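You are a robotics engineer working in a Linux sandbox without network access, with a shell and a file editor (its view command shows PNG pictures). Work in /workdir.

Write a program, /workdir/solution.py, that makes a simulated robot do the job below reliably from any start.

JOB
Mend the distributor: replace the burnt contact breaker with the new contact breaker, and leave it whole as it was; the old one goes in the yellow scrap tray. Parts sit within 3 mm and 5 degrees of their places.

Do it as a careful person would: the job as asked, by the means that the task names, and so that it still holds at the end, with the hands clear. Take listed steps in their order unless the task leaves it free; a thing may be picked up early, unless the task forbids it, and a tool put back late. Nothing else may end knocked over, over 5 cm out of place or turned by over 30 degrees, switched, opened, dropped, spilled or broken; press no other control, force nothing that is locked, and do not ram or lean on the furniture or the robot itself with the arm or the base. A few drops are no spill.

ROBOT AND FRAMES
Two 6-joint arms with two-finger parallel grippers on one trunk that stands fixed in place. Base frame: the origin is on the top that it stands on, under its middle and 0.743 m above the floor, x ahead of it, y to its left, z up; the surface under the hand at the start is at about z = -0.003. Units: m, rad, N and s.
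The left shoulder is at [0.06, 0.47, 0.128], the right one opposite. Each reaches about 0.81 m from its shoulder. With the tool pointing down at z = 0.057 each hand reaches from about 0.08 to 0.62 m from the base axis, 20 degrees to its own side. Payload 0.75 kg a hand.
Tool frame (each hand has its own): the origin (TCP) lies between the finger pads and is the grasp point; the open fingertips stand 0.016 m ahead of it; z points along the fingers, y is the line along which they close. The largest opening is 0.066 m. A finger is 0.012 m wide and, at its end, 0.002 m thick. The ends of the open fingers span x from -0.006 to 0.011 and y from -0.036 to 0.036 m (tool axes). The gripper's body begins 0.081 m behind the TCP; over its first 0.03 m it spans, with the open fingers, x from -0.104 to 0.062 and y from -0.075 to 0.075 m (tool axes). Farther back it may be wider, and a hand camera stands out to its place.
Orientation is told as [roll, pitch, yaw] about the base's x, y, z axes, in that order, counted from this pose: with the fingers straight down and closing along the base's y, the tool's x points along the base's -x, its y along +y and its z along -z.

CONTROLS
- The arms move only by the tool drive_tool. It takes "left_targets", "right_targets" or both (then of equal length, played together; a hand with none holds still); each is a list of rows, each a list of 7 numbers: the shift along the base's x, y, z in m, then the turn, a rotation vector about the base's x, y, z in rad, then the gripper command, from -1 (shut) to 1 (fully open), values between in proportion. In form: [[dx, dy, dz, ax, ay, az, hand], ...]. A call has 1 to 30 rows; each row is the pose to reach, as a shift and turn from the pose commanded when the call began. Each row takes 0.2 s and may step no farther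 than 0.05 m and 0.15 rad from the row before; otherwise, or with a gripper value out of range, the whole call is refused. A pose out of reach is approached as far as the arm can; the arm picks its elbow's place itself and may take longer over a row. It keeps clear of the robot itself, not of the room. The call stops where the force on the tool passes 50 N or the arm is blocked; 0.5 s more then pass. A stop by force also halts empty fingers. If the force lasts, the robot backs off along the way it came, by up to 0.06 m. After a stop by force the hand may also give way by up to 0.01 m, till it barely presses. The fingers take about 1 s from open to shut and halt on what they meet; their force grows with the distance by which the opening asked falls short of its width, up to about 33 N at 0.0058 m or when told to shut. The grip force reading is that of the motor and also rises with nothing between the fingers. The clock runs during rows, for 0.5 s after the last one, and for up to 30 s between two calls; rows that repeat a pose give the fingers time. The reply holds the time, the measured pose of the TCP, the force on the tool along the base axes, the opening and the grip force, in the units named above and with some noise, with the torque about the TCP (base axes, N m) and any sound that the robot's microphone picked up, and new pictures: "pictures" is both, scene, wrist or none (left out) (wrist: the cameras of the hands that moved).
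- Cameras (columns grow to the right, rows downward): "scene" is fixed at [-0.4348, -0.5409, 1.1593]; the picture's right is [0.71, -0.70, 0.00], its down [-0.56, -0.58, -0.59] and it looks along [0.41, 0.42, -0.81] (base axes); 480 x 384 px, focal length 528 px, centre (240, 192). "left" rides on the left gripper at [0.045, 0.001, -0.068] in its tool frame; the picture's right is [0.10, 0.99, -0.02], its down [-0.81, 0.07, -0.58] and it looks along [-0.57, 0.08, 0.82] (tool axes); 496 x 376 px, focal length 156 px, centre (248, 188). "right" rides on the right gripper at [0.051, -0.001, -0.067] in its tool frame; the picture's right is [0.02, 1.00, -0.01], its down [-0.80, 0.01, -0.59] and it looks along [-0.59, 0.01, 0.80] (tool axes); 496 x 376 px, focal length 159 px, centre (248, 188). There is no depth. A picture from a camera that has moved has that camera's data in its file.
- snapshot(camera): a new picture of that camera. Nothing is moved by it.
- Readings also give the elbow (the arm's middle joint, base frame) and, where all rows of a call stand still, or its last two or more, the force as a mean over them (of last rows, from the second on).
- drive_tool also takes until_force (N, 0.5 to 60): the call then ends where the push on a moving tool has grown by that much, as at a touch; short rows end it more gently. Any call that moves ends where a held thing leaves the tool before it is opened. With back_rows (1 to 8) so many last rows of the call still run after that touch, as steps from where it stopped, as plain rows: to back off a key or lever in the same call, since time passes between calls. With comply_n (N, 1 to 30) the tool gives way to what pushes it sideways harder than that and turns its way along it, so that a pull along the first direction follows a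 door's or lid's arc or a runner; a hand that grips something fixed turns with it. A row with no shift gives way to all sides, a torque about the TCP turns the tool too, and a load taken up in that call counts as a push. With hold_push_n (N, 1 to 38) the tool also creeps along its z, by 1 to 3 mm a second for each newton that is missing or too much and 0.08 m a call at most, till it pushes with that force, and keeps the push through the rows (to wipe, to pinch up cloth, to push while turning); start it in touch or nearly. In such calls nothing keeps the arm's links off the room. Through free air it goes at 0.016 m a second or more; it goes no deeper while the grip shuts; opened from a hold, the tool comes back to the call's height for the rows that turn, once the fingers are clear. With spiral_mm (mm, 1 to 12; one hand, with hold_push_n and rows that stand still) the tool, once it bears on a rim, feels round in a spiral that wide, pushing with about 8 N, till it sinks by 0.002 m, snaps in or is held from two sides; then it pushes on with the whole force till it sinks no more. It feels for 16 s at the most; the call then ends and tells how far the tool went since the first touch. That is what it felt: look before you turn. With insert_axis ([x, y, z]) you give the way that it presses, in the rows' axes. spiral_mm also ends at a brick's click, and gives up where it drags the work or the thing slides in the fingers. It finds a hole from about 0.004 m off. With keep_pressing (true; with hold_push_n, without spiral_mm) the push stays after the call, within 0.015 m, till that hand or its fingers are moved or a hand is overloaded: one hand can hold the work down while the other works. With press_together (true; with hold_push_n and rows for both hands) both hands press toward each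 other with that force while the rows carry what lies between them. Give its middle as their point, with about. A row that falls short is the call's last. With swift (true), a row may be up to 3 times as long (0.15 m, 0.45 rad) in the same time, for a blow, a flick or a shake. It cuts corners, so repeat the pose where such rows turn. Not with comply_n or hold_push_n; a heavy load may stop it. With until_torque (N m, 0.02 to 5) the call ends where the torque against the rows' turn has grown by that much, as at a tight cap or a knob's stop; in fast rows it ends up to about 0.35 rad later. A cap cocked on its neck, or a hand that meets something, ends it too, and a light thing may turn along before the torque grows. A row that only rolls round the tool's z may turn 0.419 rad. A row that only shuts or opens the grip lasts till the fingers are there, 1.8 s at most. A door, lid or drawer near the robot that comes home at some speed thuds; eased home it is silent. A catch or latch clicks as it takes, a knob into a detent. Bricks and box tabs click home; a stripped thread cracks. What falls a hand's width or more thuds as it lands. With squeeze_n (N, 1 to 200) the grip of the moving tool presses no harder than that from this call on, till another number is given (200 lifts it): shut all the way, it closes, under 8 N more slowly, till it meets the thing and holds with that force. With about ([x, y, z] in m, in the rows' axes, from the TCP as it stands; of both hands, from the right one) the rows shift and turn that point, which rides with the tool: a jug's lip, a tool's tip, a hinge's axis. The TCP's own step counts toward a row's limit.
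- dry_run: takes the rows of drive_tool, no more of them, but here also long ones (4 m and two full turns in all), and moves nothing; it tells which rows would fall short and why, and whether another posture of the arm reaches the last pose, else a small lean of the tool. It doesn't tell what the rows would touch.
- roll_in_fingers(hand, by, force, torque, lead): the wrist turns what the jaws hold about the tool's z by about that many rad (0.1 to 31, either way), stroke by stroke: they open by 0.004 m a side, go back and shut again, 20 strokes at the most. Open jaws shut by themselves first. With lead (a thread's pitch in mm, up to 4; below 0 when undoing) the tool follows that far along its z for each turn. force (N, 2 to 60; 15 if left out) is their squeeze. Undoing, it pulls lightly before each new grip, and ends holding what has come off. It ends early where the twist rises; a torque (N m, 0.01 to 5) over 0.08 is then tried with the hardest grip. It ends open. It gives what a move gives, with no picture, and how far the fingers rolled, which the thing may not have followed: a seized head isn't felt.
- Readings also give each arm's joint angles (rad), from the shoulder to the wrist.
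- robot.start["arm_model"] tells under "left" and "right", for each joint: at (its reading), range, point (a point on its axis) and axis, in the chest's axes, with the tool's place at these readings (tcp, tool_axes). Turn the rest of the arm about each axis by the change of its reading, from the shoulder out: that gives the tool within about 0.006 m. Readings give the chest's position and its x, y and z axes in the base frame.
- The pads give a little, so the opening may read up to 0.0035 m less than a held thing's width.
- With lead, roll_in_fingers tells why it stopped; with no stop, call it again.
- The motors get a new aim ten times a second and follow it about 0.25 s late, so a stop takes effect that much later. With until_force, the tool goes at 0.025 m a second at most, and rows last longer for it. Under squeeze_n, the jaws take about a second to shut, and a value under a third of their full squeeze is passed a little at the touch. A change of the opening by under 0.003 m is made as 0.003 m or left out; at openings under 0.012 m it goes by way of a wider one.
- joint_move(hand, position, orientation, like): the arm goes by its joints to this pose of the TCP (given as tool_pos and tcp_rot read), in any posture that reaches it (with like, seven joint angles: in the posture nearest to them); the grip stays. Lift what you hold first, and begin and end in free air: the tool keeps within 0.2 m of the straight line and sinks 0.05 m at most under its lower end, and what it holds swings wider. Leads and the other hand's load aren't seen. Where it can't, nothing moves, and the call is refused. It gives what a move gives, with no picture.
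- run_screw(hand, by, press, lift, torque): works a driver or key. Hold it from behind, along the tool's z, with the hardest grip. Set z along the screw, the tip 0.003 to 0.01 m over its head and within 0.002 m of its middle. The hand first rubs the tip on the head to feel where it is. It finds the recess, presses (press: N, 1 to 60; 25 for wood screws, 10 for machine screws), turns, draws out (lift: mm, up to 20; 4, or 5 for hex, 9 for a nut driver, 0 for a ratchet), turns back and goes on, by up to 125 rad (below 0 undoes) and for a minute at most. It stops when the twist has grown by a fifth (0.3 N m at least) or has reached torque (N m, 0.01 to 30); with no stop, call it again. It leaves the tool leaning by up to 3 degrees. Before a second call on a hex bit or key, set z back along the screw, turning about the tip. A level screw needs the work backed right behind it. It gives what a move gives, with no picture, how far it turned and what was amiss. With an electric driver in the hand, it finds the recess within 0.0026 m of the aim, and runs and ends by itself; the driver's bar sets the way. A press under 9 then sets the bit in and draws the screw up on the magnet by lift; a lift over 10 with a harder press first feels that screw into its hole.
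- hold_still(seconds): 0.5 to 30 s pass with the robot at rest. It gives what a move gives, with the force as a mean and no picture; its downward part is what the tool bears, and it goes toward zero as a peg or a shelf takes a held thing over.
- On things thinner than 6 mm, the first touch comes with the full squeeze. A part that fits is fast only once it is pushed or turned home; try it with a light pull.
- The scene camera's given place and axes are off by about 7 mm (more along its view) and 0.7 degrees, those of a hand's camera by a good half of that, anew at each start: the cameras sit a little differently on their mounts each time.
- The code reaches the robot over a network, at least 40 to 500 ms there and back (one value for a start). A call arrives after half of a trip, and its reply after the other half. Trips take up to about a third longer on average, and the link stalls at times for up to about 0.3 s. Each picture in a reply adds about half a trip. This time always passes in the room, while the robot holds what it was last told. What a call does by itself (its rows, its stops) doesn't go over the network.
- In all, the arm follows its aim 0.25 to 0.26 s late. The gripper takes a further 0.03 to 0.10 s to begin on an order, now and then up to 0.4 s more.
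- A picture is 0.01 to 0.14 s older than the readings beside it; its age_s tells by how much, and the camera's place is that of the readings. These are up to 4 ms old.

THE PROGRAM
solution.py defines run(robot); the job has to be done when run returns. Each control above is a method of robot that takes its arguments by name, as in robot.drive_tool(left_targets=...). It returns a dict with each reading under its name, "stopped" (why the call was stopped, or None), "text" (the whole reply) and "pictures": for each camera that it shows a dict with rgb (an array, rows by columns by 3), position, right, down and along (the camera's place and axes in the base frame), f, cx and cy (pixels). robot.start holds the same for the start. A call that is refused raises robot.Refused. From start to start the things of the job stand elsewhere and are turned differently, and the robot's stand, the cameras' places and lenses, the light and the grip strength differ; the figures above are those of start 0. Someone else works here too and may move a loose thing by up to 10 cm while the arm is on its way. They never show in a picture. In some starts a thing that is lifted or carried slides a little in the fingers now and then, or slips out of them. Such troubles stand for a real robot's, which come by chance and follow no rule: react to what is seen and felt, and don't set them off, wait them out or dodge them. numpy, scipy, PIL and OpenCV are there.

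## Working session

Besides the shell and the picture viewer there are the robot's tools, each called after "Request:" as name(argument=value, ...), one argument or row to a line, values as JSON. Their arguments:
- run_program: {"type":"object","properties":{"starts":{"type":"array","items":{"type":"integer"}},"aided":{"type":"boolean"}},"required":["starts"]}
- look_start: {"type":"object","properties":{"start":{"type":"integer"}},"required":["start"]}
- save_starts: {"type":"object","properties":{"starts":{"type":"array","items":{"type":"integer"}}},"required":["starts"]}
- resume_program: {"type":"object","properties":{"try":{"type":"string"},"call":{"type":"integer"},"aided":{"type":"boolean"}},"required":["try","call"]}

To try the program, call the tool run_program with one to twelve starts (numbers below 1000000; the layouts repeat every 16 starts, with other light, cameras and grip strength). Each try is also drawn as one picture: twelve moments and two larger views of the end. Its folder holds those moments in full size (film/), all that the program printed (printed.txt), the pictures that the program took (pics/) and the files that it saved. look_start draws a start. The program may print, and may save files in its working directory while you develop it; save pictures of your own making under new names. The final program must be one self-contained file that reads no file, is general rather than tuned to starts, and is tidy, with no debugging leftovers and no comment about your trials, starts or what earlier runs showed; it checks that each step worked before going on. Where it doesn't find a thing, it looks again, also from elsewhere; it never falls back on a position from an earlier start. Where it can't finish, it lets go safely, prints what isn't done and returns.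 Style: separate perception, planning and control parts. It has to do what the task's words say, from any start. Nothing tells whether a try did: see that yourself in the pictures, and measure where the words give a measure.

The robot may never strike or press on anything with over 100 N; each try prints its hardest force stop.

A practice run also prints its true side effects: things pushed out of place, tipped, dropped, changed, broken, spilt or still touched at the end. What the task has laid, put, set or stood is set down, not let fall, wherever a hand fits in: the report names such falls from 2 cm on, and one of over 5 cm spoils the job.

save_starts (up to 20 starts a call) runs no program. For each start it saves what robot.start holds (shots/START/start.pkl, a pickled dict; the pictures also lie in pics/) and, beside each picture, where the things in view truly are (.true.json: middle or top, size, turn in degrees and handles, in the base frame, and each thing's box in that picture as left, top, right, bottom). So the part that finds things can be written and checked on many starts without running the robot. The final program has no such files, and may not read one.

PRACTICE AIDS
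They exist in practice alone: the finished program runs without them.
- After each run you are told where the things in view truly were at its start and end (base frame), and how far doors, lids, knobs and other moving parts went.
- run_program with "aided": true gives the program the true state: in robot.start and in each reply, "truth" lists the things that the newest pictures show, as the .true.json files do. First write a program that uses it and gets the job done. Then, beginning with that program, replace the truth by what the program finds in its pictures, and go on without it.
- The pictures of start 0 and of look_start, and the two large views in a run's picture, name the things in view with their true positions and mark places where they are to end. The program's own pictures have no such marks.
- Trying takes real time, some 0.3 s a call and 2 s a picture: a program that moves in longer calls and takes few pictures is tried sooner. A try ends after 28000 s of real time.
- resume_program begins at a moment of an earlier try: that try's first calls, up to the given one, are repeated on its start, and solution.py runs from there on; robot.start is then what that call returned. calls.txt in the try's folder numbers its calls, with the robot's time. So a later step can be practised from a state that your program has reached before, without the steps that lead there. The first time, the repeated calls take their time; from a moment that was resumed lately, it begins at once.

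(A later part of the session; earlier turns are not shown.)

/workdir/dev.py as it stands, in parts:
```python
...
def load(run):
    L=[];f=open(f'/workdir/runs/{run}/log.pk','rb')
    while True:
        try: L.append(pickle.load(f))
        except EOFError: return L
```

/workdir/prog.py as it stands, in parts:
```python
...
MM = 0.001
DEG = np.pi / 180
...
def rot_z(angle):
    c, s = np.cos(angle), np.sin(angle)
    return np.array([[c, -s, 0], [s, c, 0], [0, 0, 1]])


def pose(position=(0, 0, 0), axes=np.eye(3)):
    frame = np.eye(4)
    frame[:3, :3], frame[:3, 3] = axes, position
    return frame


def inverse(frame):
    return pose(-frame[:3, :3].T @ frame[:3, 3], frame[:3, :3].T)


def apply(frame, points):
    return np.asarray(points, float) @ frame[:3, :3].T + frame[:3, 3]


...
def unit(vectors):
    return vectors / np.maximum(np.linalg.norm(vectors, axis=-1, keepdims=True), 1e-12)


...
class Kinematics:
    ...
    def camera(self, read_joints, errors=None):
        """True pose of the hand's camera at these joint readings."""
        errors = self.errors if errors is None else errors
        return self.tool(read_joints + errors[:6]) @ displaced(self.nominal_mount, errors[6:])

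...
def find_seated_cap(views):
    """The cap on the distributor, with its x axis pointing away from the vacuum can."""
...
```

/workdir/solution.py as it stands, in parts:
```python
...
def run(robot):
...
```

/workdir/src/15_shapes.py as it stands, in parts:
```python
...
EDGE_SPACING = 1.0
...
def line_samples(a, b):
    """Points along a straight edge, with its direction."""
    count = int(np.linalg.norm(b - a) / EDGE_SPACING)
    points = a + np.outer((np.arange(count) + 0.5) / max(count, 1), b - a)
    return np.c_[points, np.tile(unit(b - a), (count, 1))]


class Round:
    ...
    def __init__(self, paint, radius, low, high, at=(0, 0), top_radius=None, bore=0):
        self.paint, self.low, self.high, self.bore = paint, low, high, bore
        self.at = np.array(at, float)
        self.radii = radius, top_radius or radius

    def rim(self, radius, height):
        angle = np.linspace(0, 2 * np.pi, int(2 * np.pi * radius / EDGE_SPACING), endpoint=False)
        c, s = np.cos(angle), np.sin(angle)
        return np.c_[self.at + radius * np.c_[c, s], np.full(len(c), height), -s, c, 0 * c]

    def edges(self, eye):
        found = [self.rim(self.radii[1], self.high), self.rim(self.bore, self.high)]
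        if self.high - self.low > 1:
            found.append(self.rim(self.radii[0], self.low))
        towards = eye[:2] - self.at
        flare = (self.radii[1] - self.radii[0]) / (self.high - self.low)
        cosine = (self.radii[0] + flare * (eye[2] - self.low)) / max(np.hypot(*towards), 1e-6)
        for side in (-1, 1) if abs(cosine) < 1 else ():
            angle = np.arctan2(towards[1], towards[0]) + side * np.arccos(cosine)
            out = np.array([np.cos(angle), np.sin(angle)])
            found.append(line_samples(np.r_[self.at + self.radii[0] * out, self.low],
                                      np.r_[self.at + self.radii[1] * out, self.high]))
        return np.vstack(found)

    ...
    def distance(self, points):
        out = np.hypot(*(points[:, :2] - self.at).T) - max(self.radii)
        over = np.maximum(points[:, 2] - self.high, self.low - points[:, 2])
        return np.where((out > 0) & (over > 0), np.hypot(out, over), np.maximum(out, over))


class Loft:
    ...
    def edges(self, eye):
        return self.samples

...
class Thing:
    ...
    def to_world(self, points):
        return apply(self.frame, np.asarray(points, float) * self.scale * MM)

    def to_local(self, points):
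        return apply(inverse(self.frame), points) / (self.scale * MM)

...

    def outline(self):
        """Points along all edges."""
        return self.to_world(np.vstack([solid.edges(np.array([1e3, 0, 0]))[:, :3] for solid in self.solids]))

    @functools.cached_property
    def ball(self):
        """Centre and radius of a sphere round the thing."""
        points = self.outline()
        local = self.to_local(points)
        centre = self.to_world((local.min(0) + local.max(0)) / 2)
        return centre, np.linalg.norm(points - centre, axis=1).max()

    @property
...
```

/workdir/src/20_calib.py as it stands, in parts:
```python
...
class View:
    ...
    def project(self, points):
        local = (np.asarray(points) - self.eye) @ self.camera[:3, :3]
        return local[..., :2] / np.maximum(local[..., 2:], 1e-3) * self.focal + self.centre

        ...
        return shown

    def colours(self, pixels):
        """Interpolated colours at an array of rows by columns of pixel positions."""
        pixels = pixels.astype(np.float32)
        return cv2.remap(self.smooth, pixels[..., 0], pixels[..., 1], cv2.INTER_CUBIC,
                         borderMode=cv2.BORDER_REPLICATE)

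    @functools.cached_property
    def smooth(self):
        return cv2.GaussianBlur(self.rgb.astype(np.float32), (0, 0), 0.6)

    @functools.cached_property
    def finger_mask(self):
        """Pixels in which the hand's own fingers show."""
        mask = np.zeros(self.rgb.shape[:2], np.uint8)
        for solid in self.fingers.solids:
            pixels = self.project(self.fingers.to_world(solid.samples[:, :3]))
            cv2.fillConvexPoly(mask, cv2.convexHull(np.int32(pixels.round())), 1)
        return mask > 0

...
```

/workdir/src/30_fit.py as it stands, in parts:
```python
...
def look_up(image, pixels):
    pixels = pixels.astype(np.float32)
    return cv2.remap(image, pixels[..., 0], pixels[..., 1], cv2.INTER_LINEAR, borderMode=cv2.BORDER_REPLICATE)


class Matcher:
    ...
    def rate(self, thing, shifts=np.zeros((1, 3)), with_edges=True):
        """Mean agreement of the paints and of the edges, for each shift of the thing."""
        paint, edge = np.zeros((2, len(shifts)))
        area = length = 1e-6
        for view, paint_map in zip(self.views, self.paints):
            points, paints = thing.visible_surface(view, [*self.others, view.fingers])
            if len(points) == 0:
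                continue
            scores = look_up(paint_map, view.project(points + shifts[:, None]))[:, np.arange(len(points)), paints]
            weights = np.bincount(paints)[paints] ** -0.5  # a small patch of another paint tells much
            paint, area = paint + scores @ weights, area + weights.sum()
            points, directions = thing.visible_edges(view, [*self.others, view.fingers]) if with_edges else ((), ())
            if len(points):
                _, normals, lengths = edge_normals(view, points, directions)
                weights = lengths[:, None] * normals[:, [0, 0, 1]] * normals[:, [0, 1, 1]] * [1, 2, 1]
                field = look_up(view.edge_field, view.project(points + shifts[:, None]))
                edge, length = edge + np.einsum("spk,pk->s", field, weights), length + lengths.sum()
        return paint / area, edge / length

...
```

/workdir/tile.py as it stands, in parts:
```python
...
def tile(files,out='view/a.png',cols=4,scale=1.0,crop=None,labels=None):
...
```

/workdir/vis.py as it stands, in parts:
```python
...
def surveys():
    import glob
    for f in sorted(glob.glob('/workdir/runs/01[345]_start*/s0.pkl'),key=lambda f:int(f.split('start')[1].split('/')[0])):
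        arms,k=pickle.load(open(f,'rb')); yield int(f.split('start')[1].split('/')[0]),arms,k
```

```bash
cd /workdir && cat src/40_find.py src/50_plan.py src/60_control.py; cat dev.py ex.py vis.py build.py solution.py t10.py tile.py
```

```text
# ======================================================================================
# Perception: finding things
# ======================================================================================

class Plan:
    """The working area on a level, as the views show it from above."""

    CELL = 2 * MM

    def __init__(self, views, height, things=()):
        x, y = np.meshgrid(np.arange(-0.06, 0.36, self.CELL), np.arange(-0.45, 0.45, self.CELL), indexing="ij")
        self.points = np.stack([x, y, np.full_like(x, height)], -1)
        total, count = np.zeros((*x.shape, len(PAINTS))), np.zeros(x.shape)
        for view in views:
            pixels, sight = view.project(self.points), self.points - view.eye
            shown = (-sight[..., 2] > 0.4 * np.linalg.norm(sight, axis=-1)) & view.contains(self.points)
            shown &= look_up(np.uint8(ndimage.binary_dilation(view.finger_mask, iterations=6)), pixels) == 0
            shown[shown] = view.sees(self.points[shown], things)
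            if shown.any():
                colours = view.colours(pixels)[shown]
                total[shown] += paint_scores(colours, np.median(colours, 0))
                count += shown
        self.scores = (total - 0.5) / (count[..., None] + 0.5)

    def spots(self, paint, radius, count, things=()):
        """Middles of the patches that look most like this paint and lie in none of the things."""
        score = ndimage.gaussian_filter(self.scores[..., PAINTS.index(paint)], radius / 2 / self.CELL)
        peaks = (score == ndimage.maximum_filter(score, int(4 * radius / self.CELL))) & (score > -0.7)
        found = self.points[peaks][np.argsort(-score[peaks])]
        for thing in things:
            found = found[thing.distance(found) > 0]
        return found[:count]


def settle_upright(guess, views, others, shift, turn, rise=0.0, size=0.0):
    """Fit a thing that may have been shifted and turned on its level; also gives its score."""
    matcher = Matcher(guess, views, others)
    turns = [guess.turned(UP * angle) for angle in angles(15 * DEG, turn)]
    fits = []
    for rough in matcher.best(turns, level_lattice(2 * MM, shift), 3, with_edges=False):
        turns = [rough.turned(UP * angle) for angle in angles(5 * DEG, min(turn, 10 * DEG))]
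        near, = matcher.best(turns, level_lattice(0.8 * MM, min(shift, 4 * MM)))
        fits.append(fit_edges(near, views, leeway(2, rise / MM, 0, min(turn / DEG, 4), size), others)[0])
    scores = [matcher.score(fit) for fit in fits]
    return fits[np.argmax(scores)], max(scores)


def clearest_views(views, thing, others, count):
    """The views that show a thing largest."""
    def area(view):
        return len(thing.visible_surface(view, [*others, view.fingers], 12)[0]) ** 2 / np.sum((thing.centre - view.eye) ** 2)
    areas = np.array([area(view) for view in views])
    return [views[index] for index in np.argsort(-areas)[:count] if areas[index] > 0]


def find_seated_cap(views):
    """The cap on the distributor, with its x axis pointing away from the vacuum can."""
    found = []
    for spot in Plan(views, 1.5 * BODY_HEIGHT * MM).spots("red", 0.03, 2):
        sizes = [Thing(CAP, pose([*spot[:2], (BODY_HEIGHT * scale - 4) * MM], rot_z(yaw)), scale)
                 for scale in np.arange(0.94, 1.23, 0.04) for yaw in np.arange(0, 90, 15) * DEG]
        near = clearest_views(views, sizes[len(sizes) // 2], (), 8)
        matcher = Matcher(sizes[len(sizes) // 2], near)
        cap, = matcher.best(sizes, lattice(4 * MM, *12 * MM * np.eye(3)))
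        cap, = matcher.best([cap.turned(UP * angle) for angle in angles(4 * DEG, 8 * DEG)], lattice(MM, *4 * MM * np.eye(3)))
        cap, _ = fit_edges(cap, views, leeway(4, 4, 0, 5, 0.03), reaches=(3, 2, 2, 1.5, 1, 1, 1))
        found.append((matcher.score(cap), cap))
    return max(found, key=lambda entry: entry[0])


# ======================================================================================
# Planning
# ======================================================================================

def straight_path(kin, start, end, pace, swing=0.10):
    """Joint angles that lead the tool along a line, rolling within the wrist's range."""
    first, last = kin.tool(start), kin.tool(end)
    count = max(1, int(np.ceil(np.linalg.norm(last[:3, 3] - first[:3, 3]) / pace)),
                int(np.ceil(abs(end[5] - start[5]) / swing)))
    while True:
        path = []
        for share in np.linspace(0, 1, count + 1):
            blend = (1 - share) * first + share * last
            along = unit(blend[:3, 2])
            across = unit(np.cross(along, [1, 0, 0]))
            q = kin.joints(pose(blend[:3, 3], np.c_[np.cross(across, along), across, along]))
            q[5] = (1 - share) * start[5] + share * end[5]
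            path.append(q)
        tools = [kin.tool(q) for q in path]
        if max(np.linalg.norm(difference(a, b)[3:]) for a, b in zip(tools[1:], tools)) <= swing + 0.01:
            return path[1:]
        count += 1 + count // 4


# ======================================================================================
# Control
# ======================================================================================

FULL_OPENING = 0.066


class Arm:
    """Drives one arm in calibrated coordinates, and makes up for its joints' sag and friction."""

    SAG = np.array([0, 0.035, 0.024, 0.035, 0.035, 0])            # rad for a metre of lever
    FRICTION = np.array([0.003, 0.008, 0.0075, 0.0024, 0.0037, 0.0036])  # rad by which a joint trails

    def __init__(self, robot, hand):
        self.robot, self.hand = robot, hand
        self.side = 1 if hand == "left" else -1
        self.kin = Kinematics(robot.start, hand)
        self.aimed_opening = FULL_OPENING
        self._note(robot.start)
        self._start_afresh()
        self.command = self._aim(self.meant)  # the pose at which the motors are believed to aim

    def _note(self, reply):
        self.reply = reply
        self.read_joints = self.kin.joints(read_tool(reply, self.hand))
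        self.opening = reply[self.hand + "_gripper_width"]
        self.force = np.array(reply[self.hand + "_contact_force"])

    def _start_afresh(self):
        self.meant = self.read_joints.copy()  # the readings that the last move was to end at
        self.drift = np.zeros(6)              # the way that each joint last moved
        self.command = self.kin.tool(self.read_joints)

    @property
    def tool(self):
        return self.kin.tool(self.read_joints + self.kin.offsets)

    @property
    def goal(self):
        return self.kin.tool(self.meant + self.kin.offsets)

    def look(self):
        reply = self.robot.snapshot(camera=self.hand)
        return View(self.kin, reply["pictures"][self.hand], self.opening)

    def _aim(self, readings):
        """The command under which the arm goes on to these joint readings."""
        self.drift = np.clip(self.drift + (readings - self.meant) / self.FRICTION, -1, 1)
        self.meant = readings
        return self.kin.tool(readings + self.SAG * self.kin.jacobian(readings)[2] + self.FRICTION * self.drift)

    def play(self, path, **options):
        """Pass through these joint angles; false where the arm was stopped."""
        for first in range(0, len(path), 30):
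            aims = [self._aim(q - self.kin.offsets) for q in path[first:first + 30]]
            self._drive([difference(aim, self.command) for aim in aims], **options)
            self.command = aims[-1]
            if self.reply["stopped"] or "now the measured one" in self.reply["text"]:
                self._start_afresh()
                return False
        return True

    def _learn(self, gain):
        """Put a share of the last miss down to the command."""
        self.command = displaced(self.command, gain * np.clip(difference(self.tool, self.goal), -0.02, 0.02))

    def move(self, target, pace=0.03, **options):
        """Go along a straight line."""
        path = straight_path(self.kin, self.meant + self.kin.offsets, self.kin.joints(target), pace)
        return self.play(path, **options)

    def travel(self, target, pace=0.03):
        """Go through free air and come to rest within some millimetres of `target`."""
        path = straight_path(self.kin, self.meant + self.kin.offsets, self.kin.joints(target), pace)
        if not self.play(path + 2 * path[-1:]):
            return False
        self._learn(0.3)
        return True

    def _drive(self, steps, **options):
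        grip = float(np.clip(2 * self.aimed_opening / FULL_OPENING - 1, -1, 1))
        rows = [[*map(float, step), grip] for step in steps]
        self._note(self.robot.drive_tool(**{self.hand + "_targets": rows}, **options))

    def grip(self, opening, **options):
        self.aimed_opening = min(opening, FULL_OPENING)
        self._drive(np.zeros((3, 6)), **options)

    def settle(self, target, tolerance=0.5 * MM, tries=8):
        """Come to rest close to `target`, with every joint loaded as for a descent."""
        goal = self.kin.joints(target)
        sink = np.linalg.solve(self.kin.jacobian(goal), np.r_[target[:3, 2], 0, 0, 0])
        run_up = np.array([0.008, 0.022, 0.010, -0.02, 0.02, 0.02])
        run_up[[2, 4]] *= np.sign(sink[[2, 4]])
        for attempt in range(tries):
            if not self.play([goal - share * run_up for share in (1, 1, 0.7, 0.4, 0.2, 0)]):
                return False
            miss = difference(target, self.tool)
            print('   settle', attempt, miss[:3] / MM, miss[3:] / DEG)
            if (np.hypot(*miss[:2]) < tolerance and abs(miss[2]) < 2.5 * MM
                    and np.linalg.norm(miss[3:]) < 0.8 * DEG):
                return True
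            self._learn(1 / min(attempt + 1, 3))
        return False

"""dev only: records replies, keeps printing out of the tool reply"""
import sys, pickle, traceback, time, numpy as np
class Rec:
    def __init__(s,robot):
        s.r=robot; s.start=robot.start; s.Refused=robot.Refused; s.n=0; s.f=open('log.pk','wb'); s.truth={}; s.t=0; s._rec('start',{},robot.start)
    def _rec(s,name,k,d):
        pickle.dump((s.n,name,k,d),s.f); s.f.flush(); s.t=d.get('time_s',s.t)
        for t in d.get('truth',[]) or []: s.truth[t['name']]=t
        ex=[l for l in d.get('text','').split('\n') if not l.startswith(('left_','right_','chest','time_s')) and 'joints allow' not in l and l.strip()]
        if ex and name not in('snapshot',): print(f'   #{s.n} t={s.t} {name}:',' | '.join(ex)[:260])
    def __getattr__(s,name):
        def call(**k):
            d=getattr(s.r,name)(**k); s.n+=1; s._rec(name,k,d); return d
        return call
def wrap_run(fn):
    def run(robot):
        so=sys.stdout; sys.stdout=open('out.txt','w',buffering=1); t=time.time()
        np.set_printoptions(precision=2,suppress=True,floatmode='fixed',linewidth=220)
        try: res=fn(Rec(robot))
        except Exception: res=traceback.format_exc()[-600:]; print(traceback.format_exc())
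        sys.stdout=so; print(res,'real %.0f s'%(time.time()-t))
    return run
def load(run):
    L=[];f=open(f'/workdir/runs/{run}/log.pk','rb')
    while True:
        try: L.append(pickle.load(f))
        except EOFError: return L
from prog import *
from dev import *
def survey(robot):
    A=Arm(robot,'left'); B=Arm(robot,'right'); cal=Calibrator([A.kin,B.kin])
    c=np.array(robot.truth['distributor cap']['centre']); top=robot.truth['distributor cap']['foot_top_z'][1]
    for a in (A,B): a.travel(pointing_down([.22,a.side*.40,.31],0))
    for a in (B,A):
        s=a.side
        for x,y,z,yaw,lx,ly in [(.2,.3,.31,-.6,0,-.3),(.16,.2,.31,.4,-.3,0),(.2,.1,.31,0,-.2,.25),(.14,.08,.28,-.8,-.4,-.2),(.12,.14,.26,-1.6,0,0),(.15,.12,.25,-2.5,-.2,.1),(.14,.05,.24,-1.2,-.2,0),(.13,.04,.24,0,-.15,-.3),(.13,.1,.24,1,.1,0),(.08,.2,.24,0,0,0),(.06,.24,.14,-.6,-.4,-.3),(.04,.24,.09,-1.2,0,0),(.1,.24,.08,-1.9,-.2,.1),(.1,.24,.2,-1,.3,-.2),(.1,.28,.3,-.5,0,0)]:
            T=pointing_down([x,y*s,z],yaw*s,[lx*s,ly,0])
            if a.kin.margin(T)<.03: print('skip',x,y,z,a.kin.joints(T)); continue
            a.travel(T); cal.add(a.look())
        a.travel(pointing_down([.2,a.side*.40,.31],0))
    cal.solve()
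    for a in (A,B): k=a.kin; print(k.errors[:6]/DEG,k.errors[6:9]/MM,k.errors[9:]/DEG)
    return A,B,cal
def grip(a,w,**k):
    a.grip(w,**k); print('grip',w,a.opening,a.reply[a.hand+'_finger_force'])
def go(a,T,pace=.03):
    m=a.kin.margin(T); assert m>0,('margin',m,a.kin.joints(T))
    c=a.command; ok=a.travel(T,pace); print('go',T[:3,3]/MM,'miss',difference(a.tool,T)*1000); assert ok
def orbit(a,p,h,yaws=(-2.4,-1.6,-.8,0,.8,1.3),back=0.):
    V=[]
    for y in yaws:
        go(a,pointing_down(np.array([p[0],p[1],h])-back*np.array([np.cos(y),np.sin(y),0]),y)); V.append(a.look())
    return V
def save(name,robot,arms,**k):
    for a in arms: a.robot=None
    pickle.dump((arms,k),open(name+'.pkl','wb'))
    for a in arms: a.robot=robot
    print('SAVED',name,'at call',robot.n)
def restore(path,robot):
    arms,k=pickle.load(open('/workdir/runs/'+path+'.pkl','rb'))
    for a in arms: a.robot=robot
    return arms,k
def show(robot):
    for n,t in robot.truth.items():
        if 'leaflet' not in n and 'tray' not in n and t.get('centre',[1])[0]<.4: print('  T',t)
def pull(a,dz,step=.003,stall=.004):
    T=a.goal; T0=a.tool
    n=int(np.ceil(abs(dz)/step-1e-6))
    for i in range(1,n+1):
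        d=dz*i/n; a.move(shifted(T,UP*d)); e=difference(a.tool,T0)
        print('pull %.1f'%(d*1000),e*1000,a.force,a.opening,(a.kin.joints(a.command)-a.read_joints)*1000)
        if abs(d-e[2])>stall: return False
    return True
def lower(a,z,step=.001,stall=.003,verbose=False):
    """step down until the tool stalls or passes z by 3 mm"""
    T=a.goal; T0=a.tool; d=0
    while True:
        d+=step; a.move(shifted(T,-UP*d)); e=difference(a.tool,T0)
        if verbose: print('  low %.1f'%(d*1000),e*1000,a.force,a.opening,(a.kin.joints(a.command)-a.read_joints)*1000)
        if d+e[2]>stall or a.tool[2,3]<z-.003: return a.tool[2,3]-z
from prog import *
import pickle
from tile import tile
np.set_printoptions(precision=2,suppress=True,floatmode='fixed',linewidth=200)
def circle(r,z,c=(0,0),n=60,a0=0,a1=2*np.pi):
    a=np.linspace(a0,a1,n); return np.c_[c[0]+r*np.cos(a),c[1]+r*np.sin(a),np.full(n,z)]
def zoom(v,p,rad,size=400,pts=(),gamma=1.0,upright=False):
    """virtual camera looking at p; field +-rad metres"""
    p=np.array(p,float); z=unit(p-v.eye); x=unit(np.cross(z,UP)) if upright else unit(np.cross(v.camera[:3,1],z)); y=np.cross(z,x); D=np.linalg.norm(p-v.eye)
    g=(np.arange(size)-(size-1)/2)/(size/2)*rad
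    W=p+g[None,:,None]*x+g[:,None,None]*y; uv=v.project(W).astype(np.float32)
    im=cv2.remap(v.rgb,uv[...,0],uv[...,1],cv2.INTER_CUBIC)
    if gamma!=1: im=(255*(im/255)**gamma).astype(np.uint8)
    cols=[(0,255,0),(0,255,255),(255,0,255),(255,255,0)]
    for k,P in enumerate(pts):
        if len(P)==0: continue
        d=np.atleast_2d(P)-v.eye; s=D/(d@z)
        for a,b in zip((d@x)*s,(d@y)*s):
            cv2.circle(im,(int(16*(a/rad*size/2+(size-1)/2)),int(16*(b/rad*size/2+(size-1)/2))),8,cols[k%4],-1,cv2.LINE_AA,4)
    return im
def fit_dims(build,dims,free,items,reaches=(2,1.5,1,1,1,1),sig=1.5):
    """items: list of dict(frame,scale,views,others,spread); fits shared dims and poses"""
    import prog
    dims=dict(dims); d0=dict(dims); nf=len(free)
    for reach in reaches:
        n=nf+7*len(items); H=np.zeros((n,n)); g=np.zeros(n); F=E=0
        H[:nf,:nf]=np.eye(nf)/sig**2; g[:nf]=[(d0[k]-dims[k])/sig**2 for k in free]
        S=build(**dims); SD=[build(**{**dims,k:dims[k]+1e-6}) for k in free]
        for i,it in enumerate(items):
            th=Thing(S,it['frame'],it['scale']); idx=np.r_[np.arange(nf),nf+7*i+np.arange(7)]
            H[idx[nf:],idx[nf:]]+=np.maximum(it['spread'],1e-7)**-2.
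            for v in it['views']:
                eye=th.to_local(v.eye); sm=np.vstack([s.edges(eye) for s in S]); P=th.to_world(sm[:,:3]); D=sm[:,3:]@th.frame[:3,:3].T
                ok=v.contains(P)
                for o in (th,*it.get('others',()),*([v.fingers] if it.get('fing',1) else [])): ok&=o.entries(v.eye,P).min(0)>1
                if not ok.any(): continue
                px,nr,ln=edge_normals(v,P[ok],D[ok]); off,tr=nearest_edges(v,px,nr,reach); bs=edge_sensitivity(v,P[ok],nr); lv=P[ok]-th.position
                cols=[]
                for s2 in SD:
                    m=np.vstack([s.edges(eye) for s in s2])
                    cols.append(np.sum((th.to_world(m[:,:3])-P)[ok]*bs,1)/1e-6 if len(m)==len(sm) else np.zeros(ok.sum()))
                J=np.c_[np.array(cols).T.reshape(ok.sum(),nf),bs,np.cross(lv,bs),np.sum(lv*bs,1)]; W=J.T*tr*ln/reach**2
                H[np.ix_(idx,idx)]+=W@J; g[idx]+=W@off; F+=tr@ln; E+=ln.sum()
        st=np.linalg.solve(H,g)
        for j,k in enumerate(free): dims[k]+=st[j]
        for i,it in enumerate(items):
            s=st[nf+7*i:nf+7*i+7]; it['frame']=displaced(it['frame'],s); it['scale']*=np.exp(s[6])
    print('found %.2f'%(F/E),{k:round(float(dims[k]),2) for k in dims})
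    return dims
def over(v,things,p,rad,size=400,gamma=.8,upright=True,fing=True):
    return zoom(v,p,rad,size,[t.visible_edges(v,[o for o in things if o is not t]+([v.fingers] if fing else []))[0] for t in things],gamma,upright)
def desc(t): return '%s yaw %.1f tilt %.1f s %.3f'%(t.position/MM,heading(t.frame)/DEG,tilt(t.frame)/DEG,t.scale)
def surveys():
    import glob
    for f in sorted(glob.glob('/workdir/runs/01[345]_start*/s0.pkl'),key=lambda f:int(f.split('start')[1].split('/')[0])):
        arms,k=pickle.load(open(f,'rb')); yield int(f.split('start')[1].split('/')[0]),arms,k
import glob
open('/workdir/prog.py','w').write(''.join(open(f).read() for f in sorted(glob.glob('/workdir/src/*.py'))).rstrip('\n')+'\n')
import sys; sys.path.insert(0,'/workdir')
from ex import *
@wrap_run
def run(robot):
    A=Arm(robot,'left'); B=Arm(robot,'right'); rng=np.random.default_rng(1); out=[]
    for a in (A,B): a.travel(pointing_down([.22,a.side*.40,.31],0))
    for a,p,yaw in ((A,[.13,.06,.26],-1.57),(B,[.13,.01,.25],0)):
        for rep in range(5):
            for mode in 'abcd':
                T=pointing_down(np.array(p)+rng.uniform(-.005,.005,3),yaw)
                a.travel(pointing_down([.1+rng.uniform(-.05,.05),a.side*.2,.27],yaw)); a.travel(shifted(T,UP*.008))
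                if mode=='c': a.travel(T,.004)
                else: a.settle(T,.0005,6)
                if mode in 'bd': a.drift[[0,3,5]]*=.2
                E=[difference(a.tool,T)]; off=np.zeros(3)
                for i in range(1,9):
                    if mode in 'cd':
                        e=E[-1][:3]*[1,1,0]; a.command=displaced(a.command,np.r_[.5*e,0,0,0])
                    a.move(shifted(T,-UP*.003*i),.0016); E.append(difference(a.tool,shifted(T,-UP*.003*i)))
                out.append((a.hand,mode,np.array(E)))
        a.travel(pointing_down([.22,a.side*.40,.31],0))
    pickle.dump(out,open('m.pkl','wb'))
from vis import *
import time
for n,arms,k in surveys():
    V=k['V']; t=k['truth']['distributor cap']; t0=time.time()
    sc,c=find_seated_cap(V); p0=np.r_[t['centre'][:2],t['foot_top_z'][0]]
    print(n,'%.2f'%sc,(c.position-p0)/MM,'%.1f'%(wrap(heading(c.frame)-t['yaw']*DEG,np.pi/2)/DEG),'%.3f'%(c.scale*.075/t['size'][0]),'table err %.1f'%((c.position[2]-BODY_HEIGHT*MM*c.scale-k['truth']['contact breaker']['foot_top_z'][0])/MM),'%.1fs'%(time.time()-t0))
import sys
from PIL import Image, ImageDraw
def tile(files,out='view/a.png',cols=4,scale=1.0,crop=None,labels=None):
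    ims=[Image.open(f).convert('RGB') if isinstance(f,str) else Image.fromarray(f) for f in files]
    if crop: ims=[i.crop(crop) for i in ims]
    w=int(max(i.width for i in ims)*scale); h=int(max(i.height for i in ims)*scale)
    cols=min(cols,len(ims))
    W=Image.new('RGB',(w*cols,h*((len(ims)+cols-1)//cols)))
    for k,i in enumerate(ims):
        i=i.resize((int(i.width*scale),int(i.height*scale)),Image.BICUBIC)
        t=labels[k] if labels else (files[k].split('/')[-1] if isinstance(files[k],str) else str(k))
        ImageDraw.Draw(i).text((2,2),t,fill=(0,255,0))
        W.paste(i,((k%cols)*w,(k//cols)*h))
    W.save(out)
if __name__=='__main__':
    import argparse
    a=argparse.ArgumentParser(); a.add_argument('files',nargs='+'); a.add_argument('-o',default='view/a.png'); a.add_argument('-c',type=int,default=4); a.add_argument('-s',type=float,default=1); a.add_argument('--crop')
    a=a.parse_args(); tile(a.files,a.o,a.c,a.s,tuple(map(int,a.crop.split(','))) if a.crop else None)
```

```bash
cd /workdir && cat > t11.py <<'E'
from vis import *
import sys
n0=int(sys.argv[1])
for n,arms,k in surveys():
    if n==n0:
        V=k['V']; print(len(V)); tile([v.rgb for v in V],'view/a.png',6,.6)
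        for t in k['truth'].values(): print(t)
E
python t11.py 36
```

```text
30
{'name': 'contact breaker', 'centre': [0.047, 0.082, 0.01], 'size': [0.03, 0.013, 0.019], 'yaw': 55.0, 'tilt': 0, 'foot_top_z': [0.0, 0.019]}
{'name': 'distributor cap', 'centre': [0.114, 0.022, 0.147], 'size': [0.087, 0.087, 0.091], 'yaw': -92.0, 'tilt': 0, 'foot_top_z': [0.101, 0.192]}
{'name': 'yellow scrap tray', 'top': [0.036, -0.207, 0.004], 'size': [0.106, 0.084], 'yaw': -77.0}
{'name': 'distributor leaflet', 'centre': [0.304, 0.024, 0.135], 'size': [0.427, 0.196, 0.27], 'yaw': -99.0, 'tilt': 0, 'foot_top_z': [0.0, 0.27]}
{'name': 'mainshaft leaflet', 'centre': [0.55, 0.011, 0.135], 'size': [0.427, 0.196, 0.27], 'yaw': 88.0, 'tilt': 0, 'foot_top_z': [0.0, 0.27]}
{'name': 'scrap tray', 'centre': [0.036, -0.207, 0.012], 'size': [0.116, 0.094, 0.024], 'yaw': -77.0, 'tilt': 0, 'foot_top_z': [0.0, 0.024]}
```

View /workdir/view/a.png

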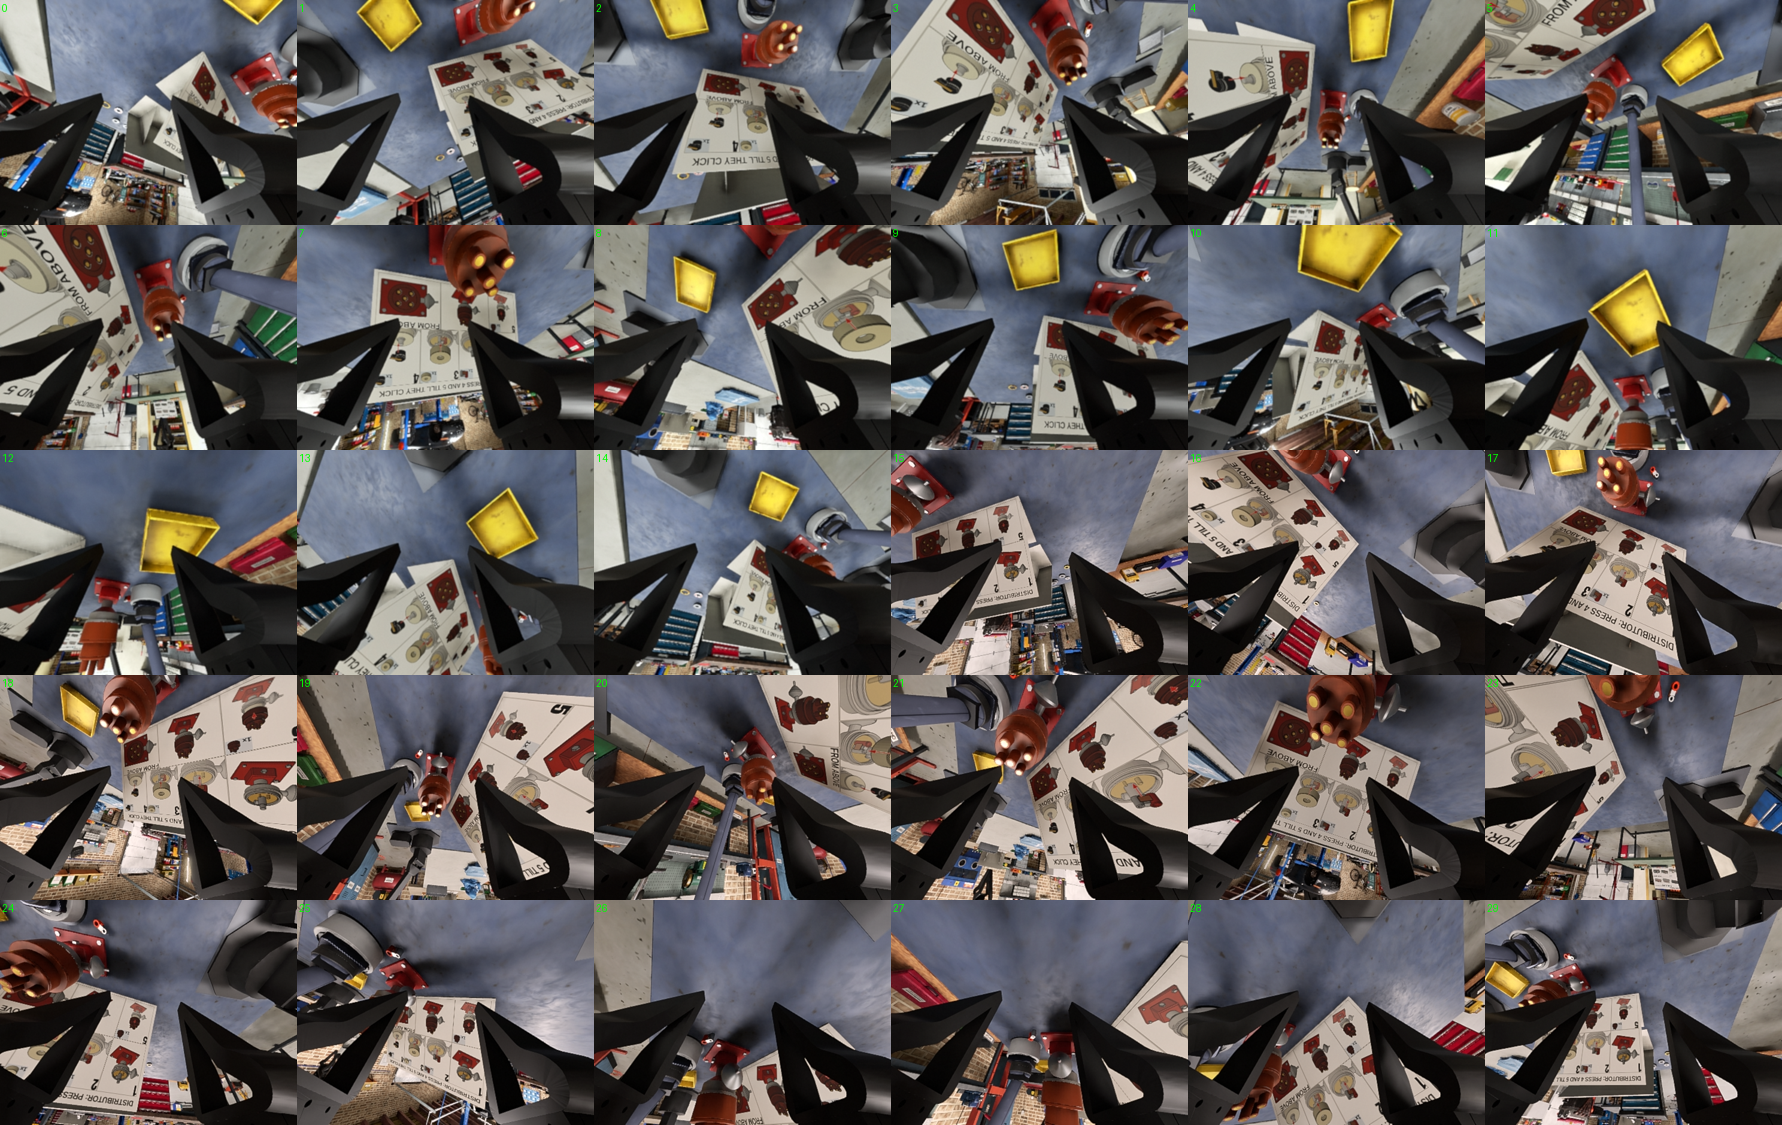

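View /workdir/start0/pics/000_scene.png

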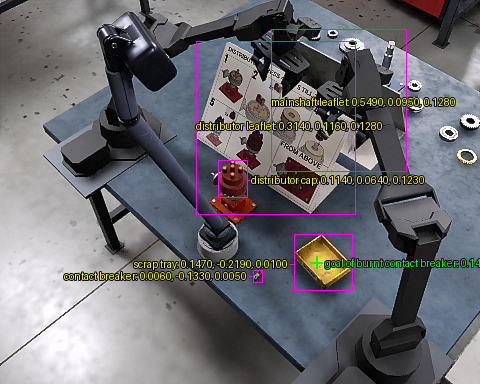

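```bash
cd /workdir && cat > t12.py <<'E'
from vis import *
import cProfile,pstats
n,arms,k=next(surveys())
V=k['V']
cProfile.run('find_seated_cap(V)','/tmp/p')
pstats.Stats('/tmp/p').sort_stats('cumtime').print_stats(22)
E
python t12.py | cut -c1-150; python -c "
import numpy; numpy.show_config()" | grep -i -A3 '"blas"' | head; env | grep -i thread
```

```text
Tue Jan  5 07:02:12 2027    /tmp/p

         8889259 function calls (8889251 primitive calls) in 28.965 seconds

   Ordered by: cumulative time
   List reduced from 265 to 22 due to restriction <22>

   ncalls  tottime  percall  cumtime  percall filename:lineno(function)
        1    0.000    0.000   28.965   28.965 {built-in method builtins.exec}
        1    0.001    0.001   28.965   28.965 <string>:1(<module>)
        1    0.001    0.001   28.964   28.964 /workdir/prog.py:824(find_seated_cap)
      108    4.245    0.039   25.498    0.236 /workdir/prog.py:720(rate)
        4    0.003    0.001   25.394    6.349 /workdir/prog.py:743(best)
     6492   11.488    0.002   11.490    0.002 /workdir/prog.py:413(project)
     1284    0.073    0.000    6.698    0.005 /workdir/prog.py:331(visible_edges)
    16728    0.396    0.000    4.737    0.000 /workdir/prog.py:216(edges)
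     4416    0.063    0.000    2.687    0.001 /workdir/prog.py:300(entries)
        2    0.015    0.008    2.629    1.314 /workdir/prog.py:648(fit_edges)
     1758    0.209    0.000    2.593    0.001 /workdir/prog.py:696(look_up)
    43214    0.363    0.000    2.333    0.000 /workdir/prog.py:211(rim)
     2238    0.074    0.000    2.331    0.001 /workdir/prog.py:431(sees)
     2389    2.310    0.001    2.310    0.001 {remap}
      924    0.088    0.000    1.719    0.002 /workdir/prog.py:338(visible_surface)
    26496    0.344    0.000    1.542    0.000 /workdir/prog.py:236(entry)
   146033    1.415    0.000    1.415    0.000 {method 'reduce' of 'numpy.ufunc' objects}
    33172    0.266    0.000    1.323    0.000 /workdir/prog.py:196(line_samples)
    26496    0.574    0.000    1.049    0.000 /workdir/prog.py:230(_crossings)
     8832    0.375    0.000    0.868    0.000 /workdir/prog.py:265(entry)


    "blas": {
      "name": "scipy-openblas",
      "found": true,
      "version": "0.3.30",
numpy/__config__.py:155: UserWarning: Install `pyyaml` for better output
  warnings.warn("Install `pyyaml` for better output", stacklevel=1)
```

```bash
cd /workdir && python - <<'E'
import json,glob
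for s in range(16):
    T={}
    for f in glob.glob(f'shots/{s}/pics/*.true.json'):
        d=json.load(open(f)); 
        for t in (d if isinstance(d,list) else d.get('things',d)): T[t['name']]=t
    c=T['distributor cap']; l=T['distributor leaflet']; b=T.get('contact breaker'); t=T['scrap tray']
    print(s,'cap',c['centre'][:2],c['yaw'],c['size'][0],'| brk',b and (b['centre'][:2],b['yaw'],b['size']),'| tray',t['centre'][:2],t['yaw'],t['size'],'| leaf',l['centre'][:2],l['yaw'],l['size'])
E
```

```text
0 cap [0.114, 0.064] -89.0 0.075 | brk ([0.006, -0.133], -175.0, [0.026, 0.012, 0.017]) | tray [0.147, -0.219] -98.0 [0.111, 0.088, 0.026] | leaf [0.314, 0.116] -85.0 [0.416, 0.191, 0.263]
1 cap [0.148, 0.026] -91.0 0.082 | brk ([0.014, -0.219], 69.0, [0.028, 0.013, 0.018]) | tray [0.179, -0.251] -103.0 [0.121, 0.094, 0.027] | leaf [0.359, 0.054] -87.0 [0.404, 0.185, 0.255]
2 cap [0.137, 0.08] -85.0 0.082 | brk ([0.016, -0.123], 135.0, [0.029, 0.013, 0.018]) | tray [0.157, -0.193] -99.0 [0.12, 0.09, 0.027] | leaf [0.349, 0.066] -92.0 [0.396, 0.182, 0.25]Traceback (most recent call last):
  File "<stdin>", line 7, in <module>
KeyError: 'distributor leaflet'
```

```bash
cd /workdir && python - <<'E'
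import re
p='src/15_shapes.py'; s=open(p).read()
s=s.replace('''    count = int(np.linalg.norm(b - a) / EDGE_SPACING)
    points = a + np.outer((np.arange(count) + 0.5) / max(count, 1), b - a)
    return np.c_[points, np.tile(unit(b - a), (count, 1))]
''','''    length = np.linalg.norm(b - a)
    samples = np.empty((int(length / EDGE_SPACING), 6))
    samples[:, :3] = a + np.outer((np.arange(len(samples)) + 0.5) / max(len(samples), 1), b - a)
    samples[:, 3:] = (b - a) / max(length, 1e-9)
    return samples
''')
s=s.replace('''        self.radii = radius, top_radius or radius

''','''        self.radii = radius, top_radius or radius
        rims = [(self.radii[1], high), (bore, high)] + [(radius, low)] * (high - low > 1)
        self.samples = np.vstack([self.rim(*rim) for rim in rims])

''')
s=s.replace('''        found = [self.rim(self.radii[1], self.high), self.rim(self.bore, self.high)]
        if self.high - self.low > 1:
            found.append(self.rim(self.radii[0], self.low))
''','''        found = [self.samples]
''')
s=s.replace('''            found.append(line_samples(np.r_[self.at + self.radii[0] * out, self.low],
                                      np.r_[self.at + self.radii[1] * out, self.high]))
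''','''            found.append(line_samples(np.append(self.at + self.radii[0] * out, self.low),
                                      np.append(self.at + self.radii[1] * out, self.high)))
''')
s=s.replace('''        out = np.hypot(*(points[:, :2] - self.at).T) - max(self.radii)
''','''        radius = np.hypot(*(points[:, :2] - self.at).T)
        out = np.maximum(radius - max(self.radii), self.bore - radius if self.bore else -np.inf)
''')
s=s.replace('''    def outline(self):
        """Points along all edges."""
        return self.to_world(np.vstack([solid.edges(np.array([1e3, 0, 0]))[:, :3] for solid in self.solids]))
''','''    @functools.cached_property
    def outline(self):
        """Points along all edges, some millimetres apart."""
        return self.to_world(np.vstack([solid.samples[::3, :3] for solid in self.solids]))
''')
s=s.replace('''        points = self.outline()
        local = self.to_local(points)
        centre = self.to_world((local.min(0) + local.max(0)) / 2)
        return centre, np.linalg.norm(points - centre, axis=1).max()
''','''        local = self.to_local(self.outline)
        centre = self.to_world((local.min(0) + local.max(0)) / 2)
        return centre, np.linalg.norm(self.outline - centre, axis=1).max()
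''')
open(p,'w').write(s)

p='src/20_calib.py'; s=open(p).read()
s=s.replace('''    def colours(self, pixels):
''','''    def sample(self, image, points, shifts):
        """Values of an image of this view where the points show, a row for each shift of them."""
        local, moved = np.float32((points - self.eye) @ self.camera[:3, :3]), np.float32(shifts @ self.camera[:3, :3])
        x, y, z = local.T[:, None] + moved.T[..., None]
        zoom, (column, row) = np.float32(self.focal) / np.maximum(z, 1e-3), np.float32(self.centre)
        return cv2.remap(image, x * zoom + column, y * zoom + row, cv2.INTER_LINEAR, borderMode=cv2.BORDER_REPLICATE)

    def colours(self, pixels):
''')
open(p,'w').write(s)

p='src/30_fit.py'; s=open(p).read()
s=s.replace("look_up(paint_map, view.project(points + shifts[:, None]))","view.sample(paint_map, points, shifts)")
s=s.replace("look_up(view.edge_field, view.project(points + shifts[:, None]))","view.sample(view.edge_field, points, shifts)")
s=s.replace('''np.einsum("spk,pk->s", field, weights)''','''field.reshape(len(shifts), -1) @ np.float32(weights.ravel())''')
open(p,'w').write(s)
E
python build.py; python t12.py | cut -c1-150 | head -22
cat > t13.py <<'E'
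from vis import *
def find_leaflet(cloud, bench):
    near = cloud[(cloud[:,2] > bench+0.02) & (cloud[:,2]<0.4) & (np.hypot(cloud[:,0]-.2,cloud[:,1])<0.45)]
    rng=np.random.default_rng(0)
    a,b,c=near[rng.integers(len(near),size=(3,300))]
    normals=unit(np.cross(b-a,c-a))
    on=(np.abs(normals@near.T-np.sum(normals*a,1)[:,None])<4*MM)&(np.linalg.norm(normals,axis=1)>.5)[:,None]
    P=near[on[on.sum(1).argmax()]]
    n=np.linalg.svd(P-P.mean(0),full_matrices=False)[2][2]; n*=np.sign(n[2])
    return P,n,len(near)
for n,arms,k in surveys():
    t=k['truth']['distributor leaflet']; z=t['foot_top_z'][0]
    P,nn,N=find_leaflet(k['cloud'],z)
    F=pose([*t['centre'][:2],z],rot_z(t['yaw']*DEG)); L=apply(inverse(F),P); nl=F[:3,:3].T@nn
    foot=L.mean(0)@nl/nl[1]
    print(n,len(P),N,'n',nl,'x %.0f %.0f of %.0f'%(L[:,0].min()/MM,L[:,0].max()/MM,t['size'][0]*500),'ztop %.0f of %.0f'%(L[:,2].max()/MM,t['size'][2]/MM),'foot %.0f of %.0f'%(foot/MM,t['size'][1]*500),t['yaw'],t['centre'])
E
python t13.py
```

```text
Tue Jan  5 07:03:01 2027    /tmp/p

         2709023 function calls (2708905 primitive calls) in 14.997 seconds

   Ordered by: cumulative time
   List reduced from 259 to 22 due to restriction <22>

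   ncalls  tottime  percall  cumtime  percall filename:lineno(function)
        1    0.000    0.000   14.997   14.997 {built-in method builtins.exec}
        1    0.001    0.001   14.997   14.997 <string>:1(<module>)
        1    0.001    0.001   14.995   14.995 /workdir/prog.py:834(find_seated_cap)
      108    0.643    0.006   12.546    0.116 /workdir/prog.py:730(rate)
        4    0.035    0.009   12.521    3.130 /workdir/prog.py:753(best)
     1728    5.123    0.003    7.574    0.004 /workdir/prog.py:441(sample)
     1284    0.062    0.000    3.496    0.003 /workdir/prog.py:334(visible_edges)
     4416    0.061    0.000    2.826    0.001 /workdir/prog.py:303(entries)
     2389    2.751    0.001    2.751    0.001 {remap}
     2238    0.065    0.000    2.362    0.001 /workdir/prog.py:434(sees)
    26496    0.331    0.000    1.618    0.000 /workdir/prog.py:238(entry)
        2    0.014    0.007    1.617    0.809 /workdir/prog.py:658(fit_edges)
   112861    1.560    0.000    1.560    0.000 {method 'reduce' of 'numpy.ufunc' objects}
      924    0.083    0.000    1.491    0.002 /workdir/prog.py:341(visible_surface)
32 302 306 n [-0.00 -0.86  0.50] x -198 196 of 208 ztop 249 of 263 foot -103 of 96 -85.0 [0.314, 0.116, 0.128]
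33 140 158 n [ 0.00 -0.87  0.50] x -189 186 of 202 ztop 251 of 255 foot -90 of 92 -87.0 [0.359, 0.054, 0.121]
34 225 235 n [-0.02 -0.87  0.50] x -183 186 of 198 ztop 246 of 250 foot -93 of 91 -92.0 [0.349, 0.066, 0.118]
35 269 280 n [-0.01 -0.86  0.51] x -205 215 of 218 ztop 271 of 275 foot -101 of 100 -86.0 [0.305, 0.076, 0.136]
36 309 318 n [-0.00 -0.87  0.49] x -201 195 of 214 ztop 260 of 270 foot -105 of 98 -99.0 [0.304, 0.024, 0.135]
37 195 211 n [ 0.01 -0.86  0.50] x -193 187 of 204 ztop 247 of 259 foot -92 of 94 -88.0 [0.345, -0.002, 0.128]
38 144 160 n [ 0.01 -0.87  0.49] x -198 169 of 198 ztop 240 of 250 foot -93 of 90 -95.0 [0.336, 0.087, 0.122]
39 298 318 n [-0.01 -0.86  0.50] x -197 195 of 208 ztop 257 of 263 foot -99 of 96 -91.0 [0.314, -0.004, 0.126]
40 307 323 n [ 0.01 -0.87  0.50] x -212 193 of 208 ztop 252 of 263 foot -100 of 96 -90.0 [0.354, 0.081, 0.122]
41 195 211 n [ 0.01 -0.87  0.49] x -207 190 of 212 ztop 265 of 268 foot -99 of 98 -94.0 [0.325, -0.002, 0.129]
42 225 242 n [ 0.01 -0.87  0.50] x -196 173 of 194 ztop 240 of 246 foot -97 of 90 -99.0 [0.318, -0.11, 0.119]
43 265 275 n [-0.00 -0.87  0.50] x -211 206 of 220 ztop 272 of 277 foot -97 of 100 -83.0 [0.326, -0.011, 0.129]
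45 169 176 n [ 0.00 -0.87  0.50] x -175 185 of 202 ztop 245 of 255 foot -100 of 92 -93.0 [0.369, 0.166, 0.119]
46 258 280 n [-0.01 -0.86  0.50] x -194 190 of 202 ztop 250 of 256 foot -92 of 93 -97.0 [0.306, 0.073, 0.123]
47 248 259 n [ 0.01 -0.87  0.50] x -207 188 of 210 ztop 261 of 265 foot -98 of 96 -85.0 [0.323, 0.048, 0.131]
```

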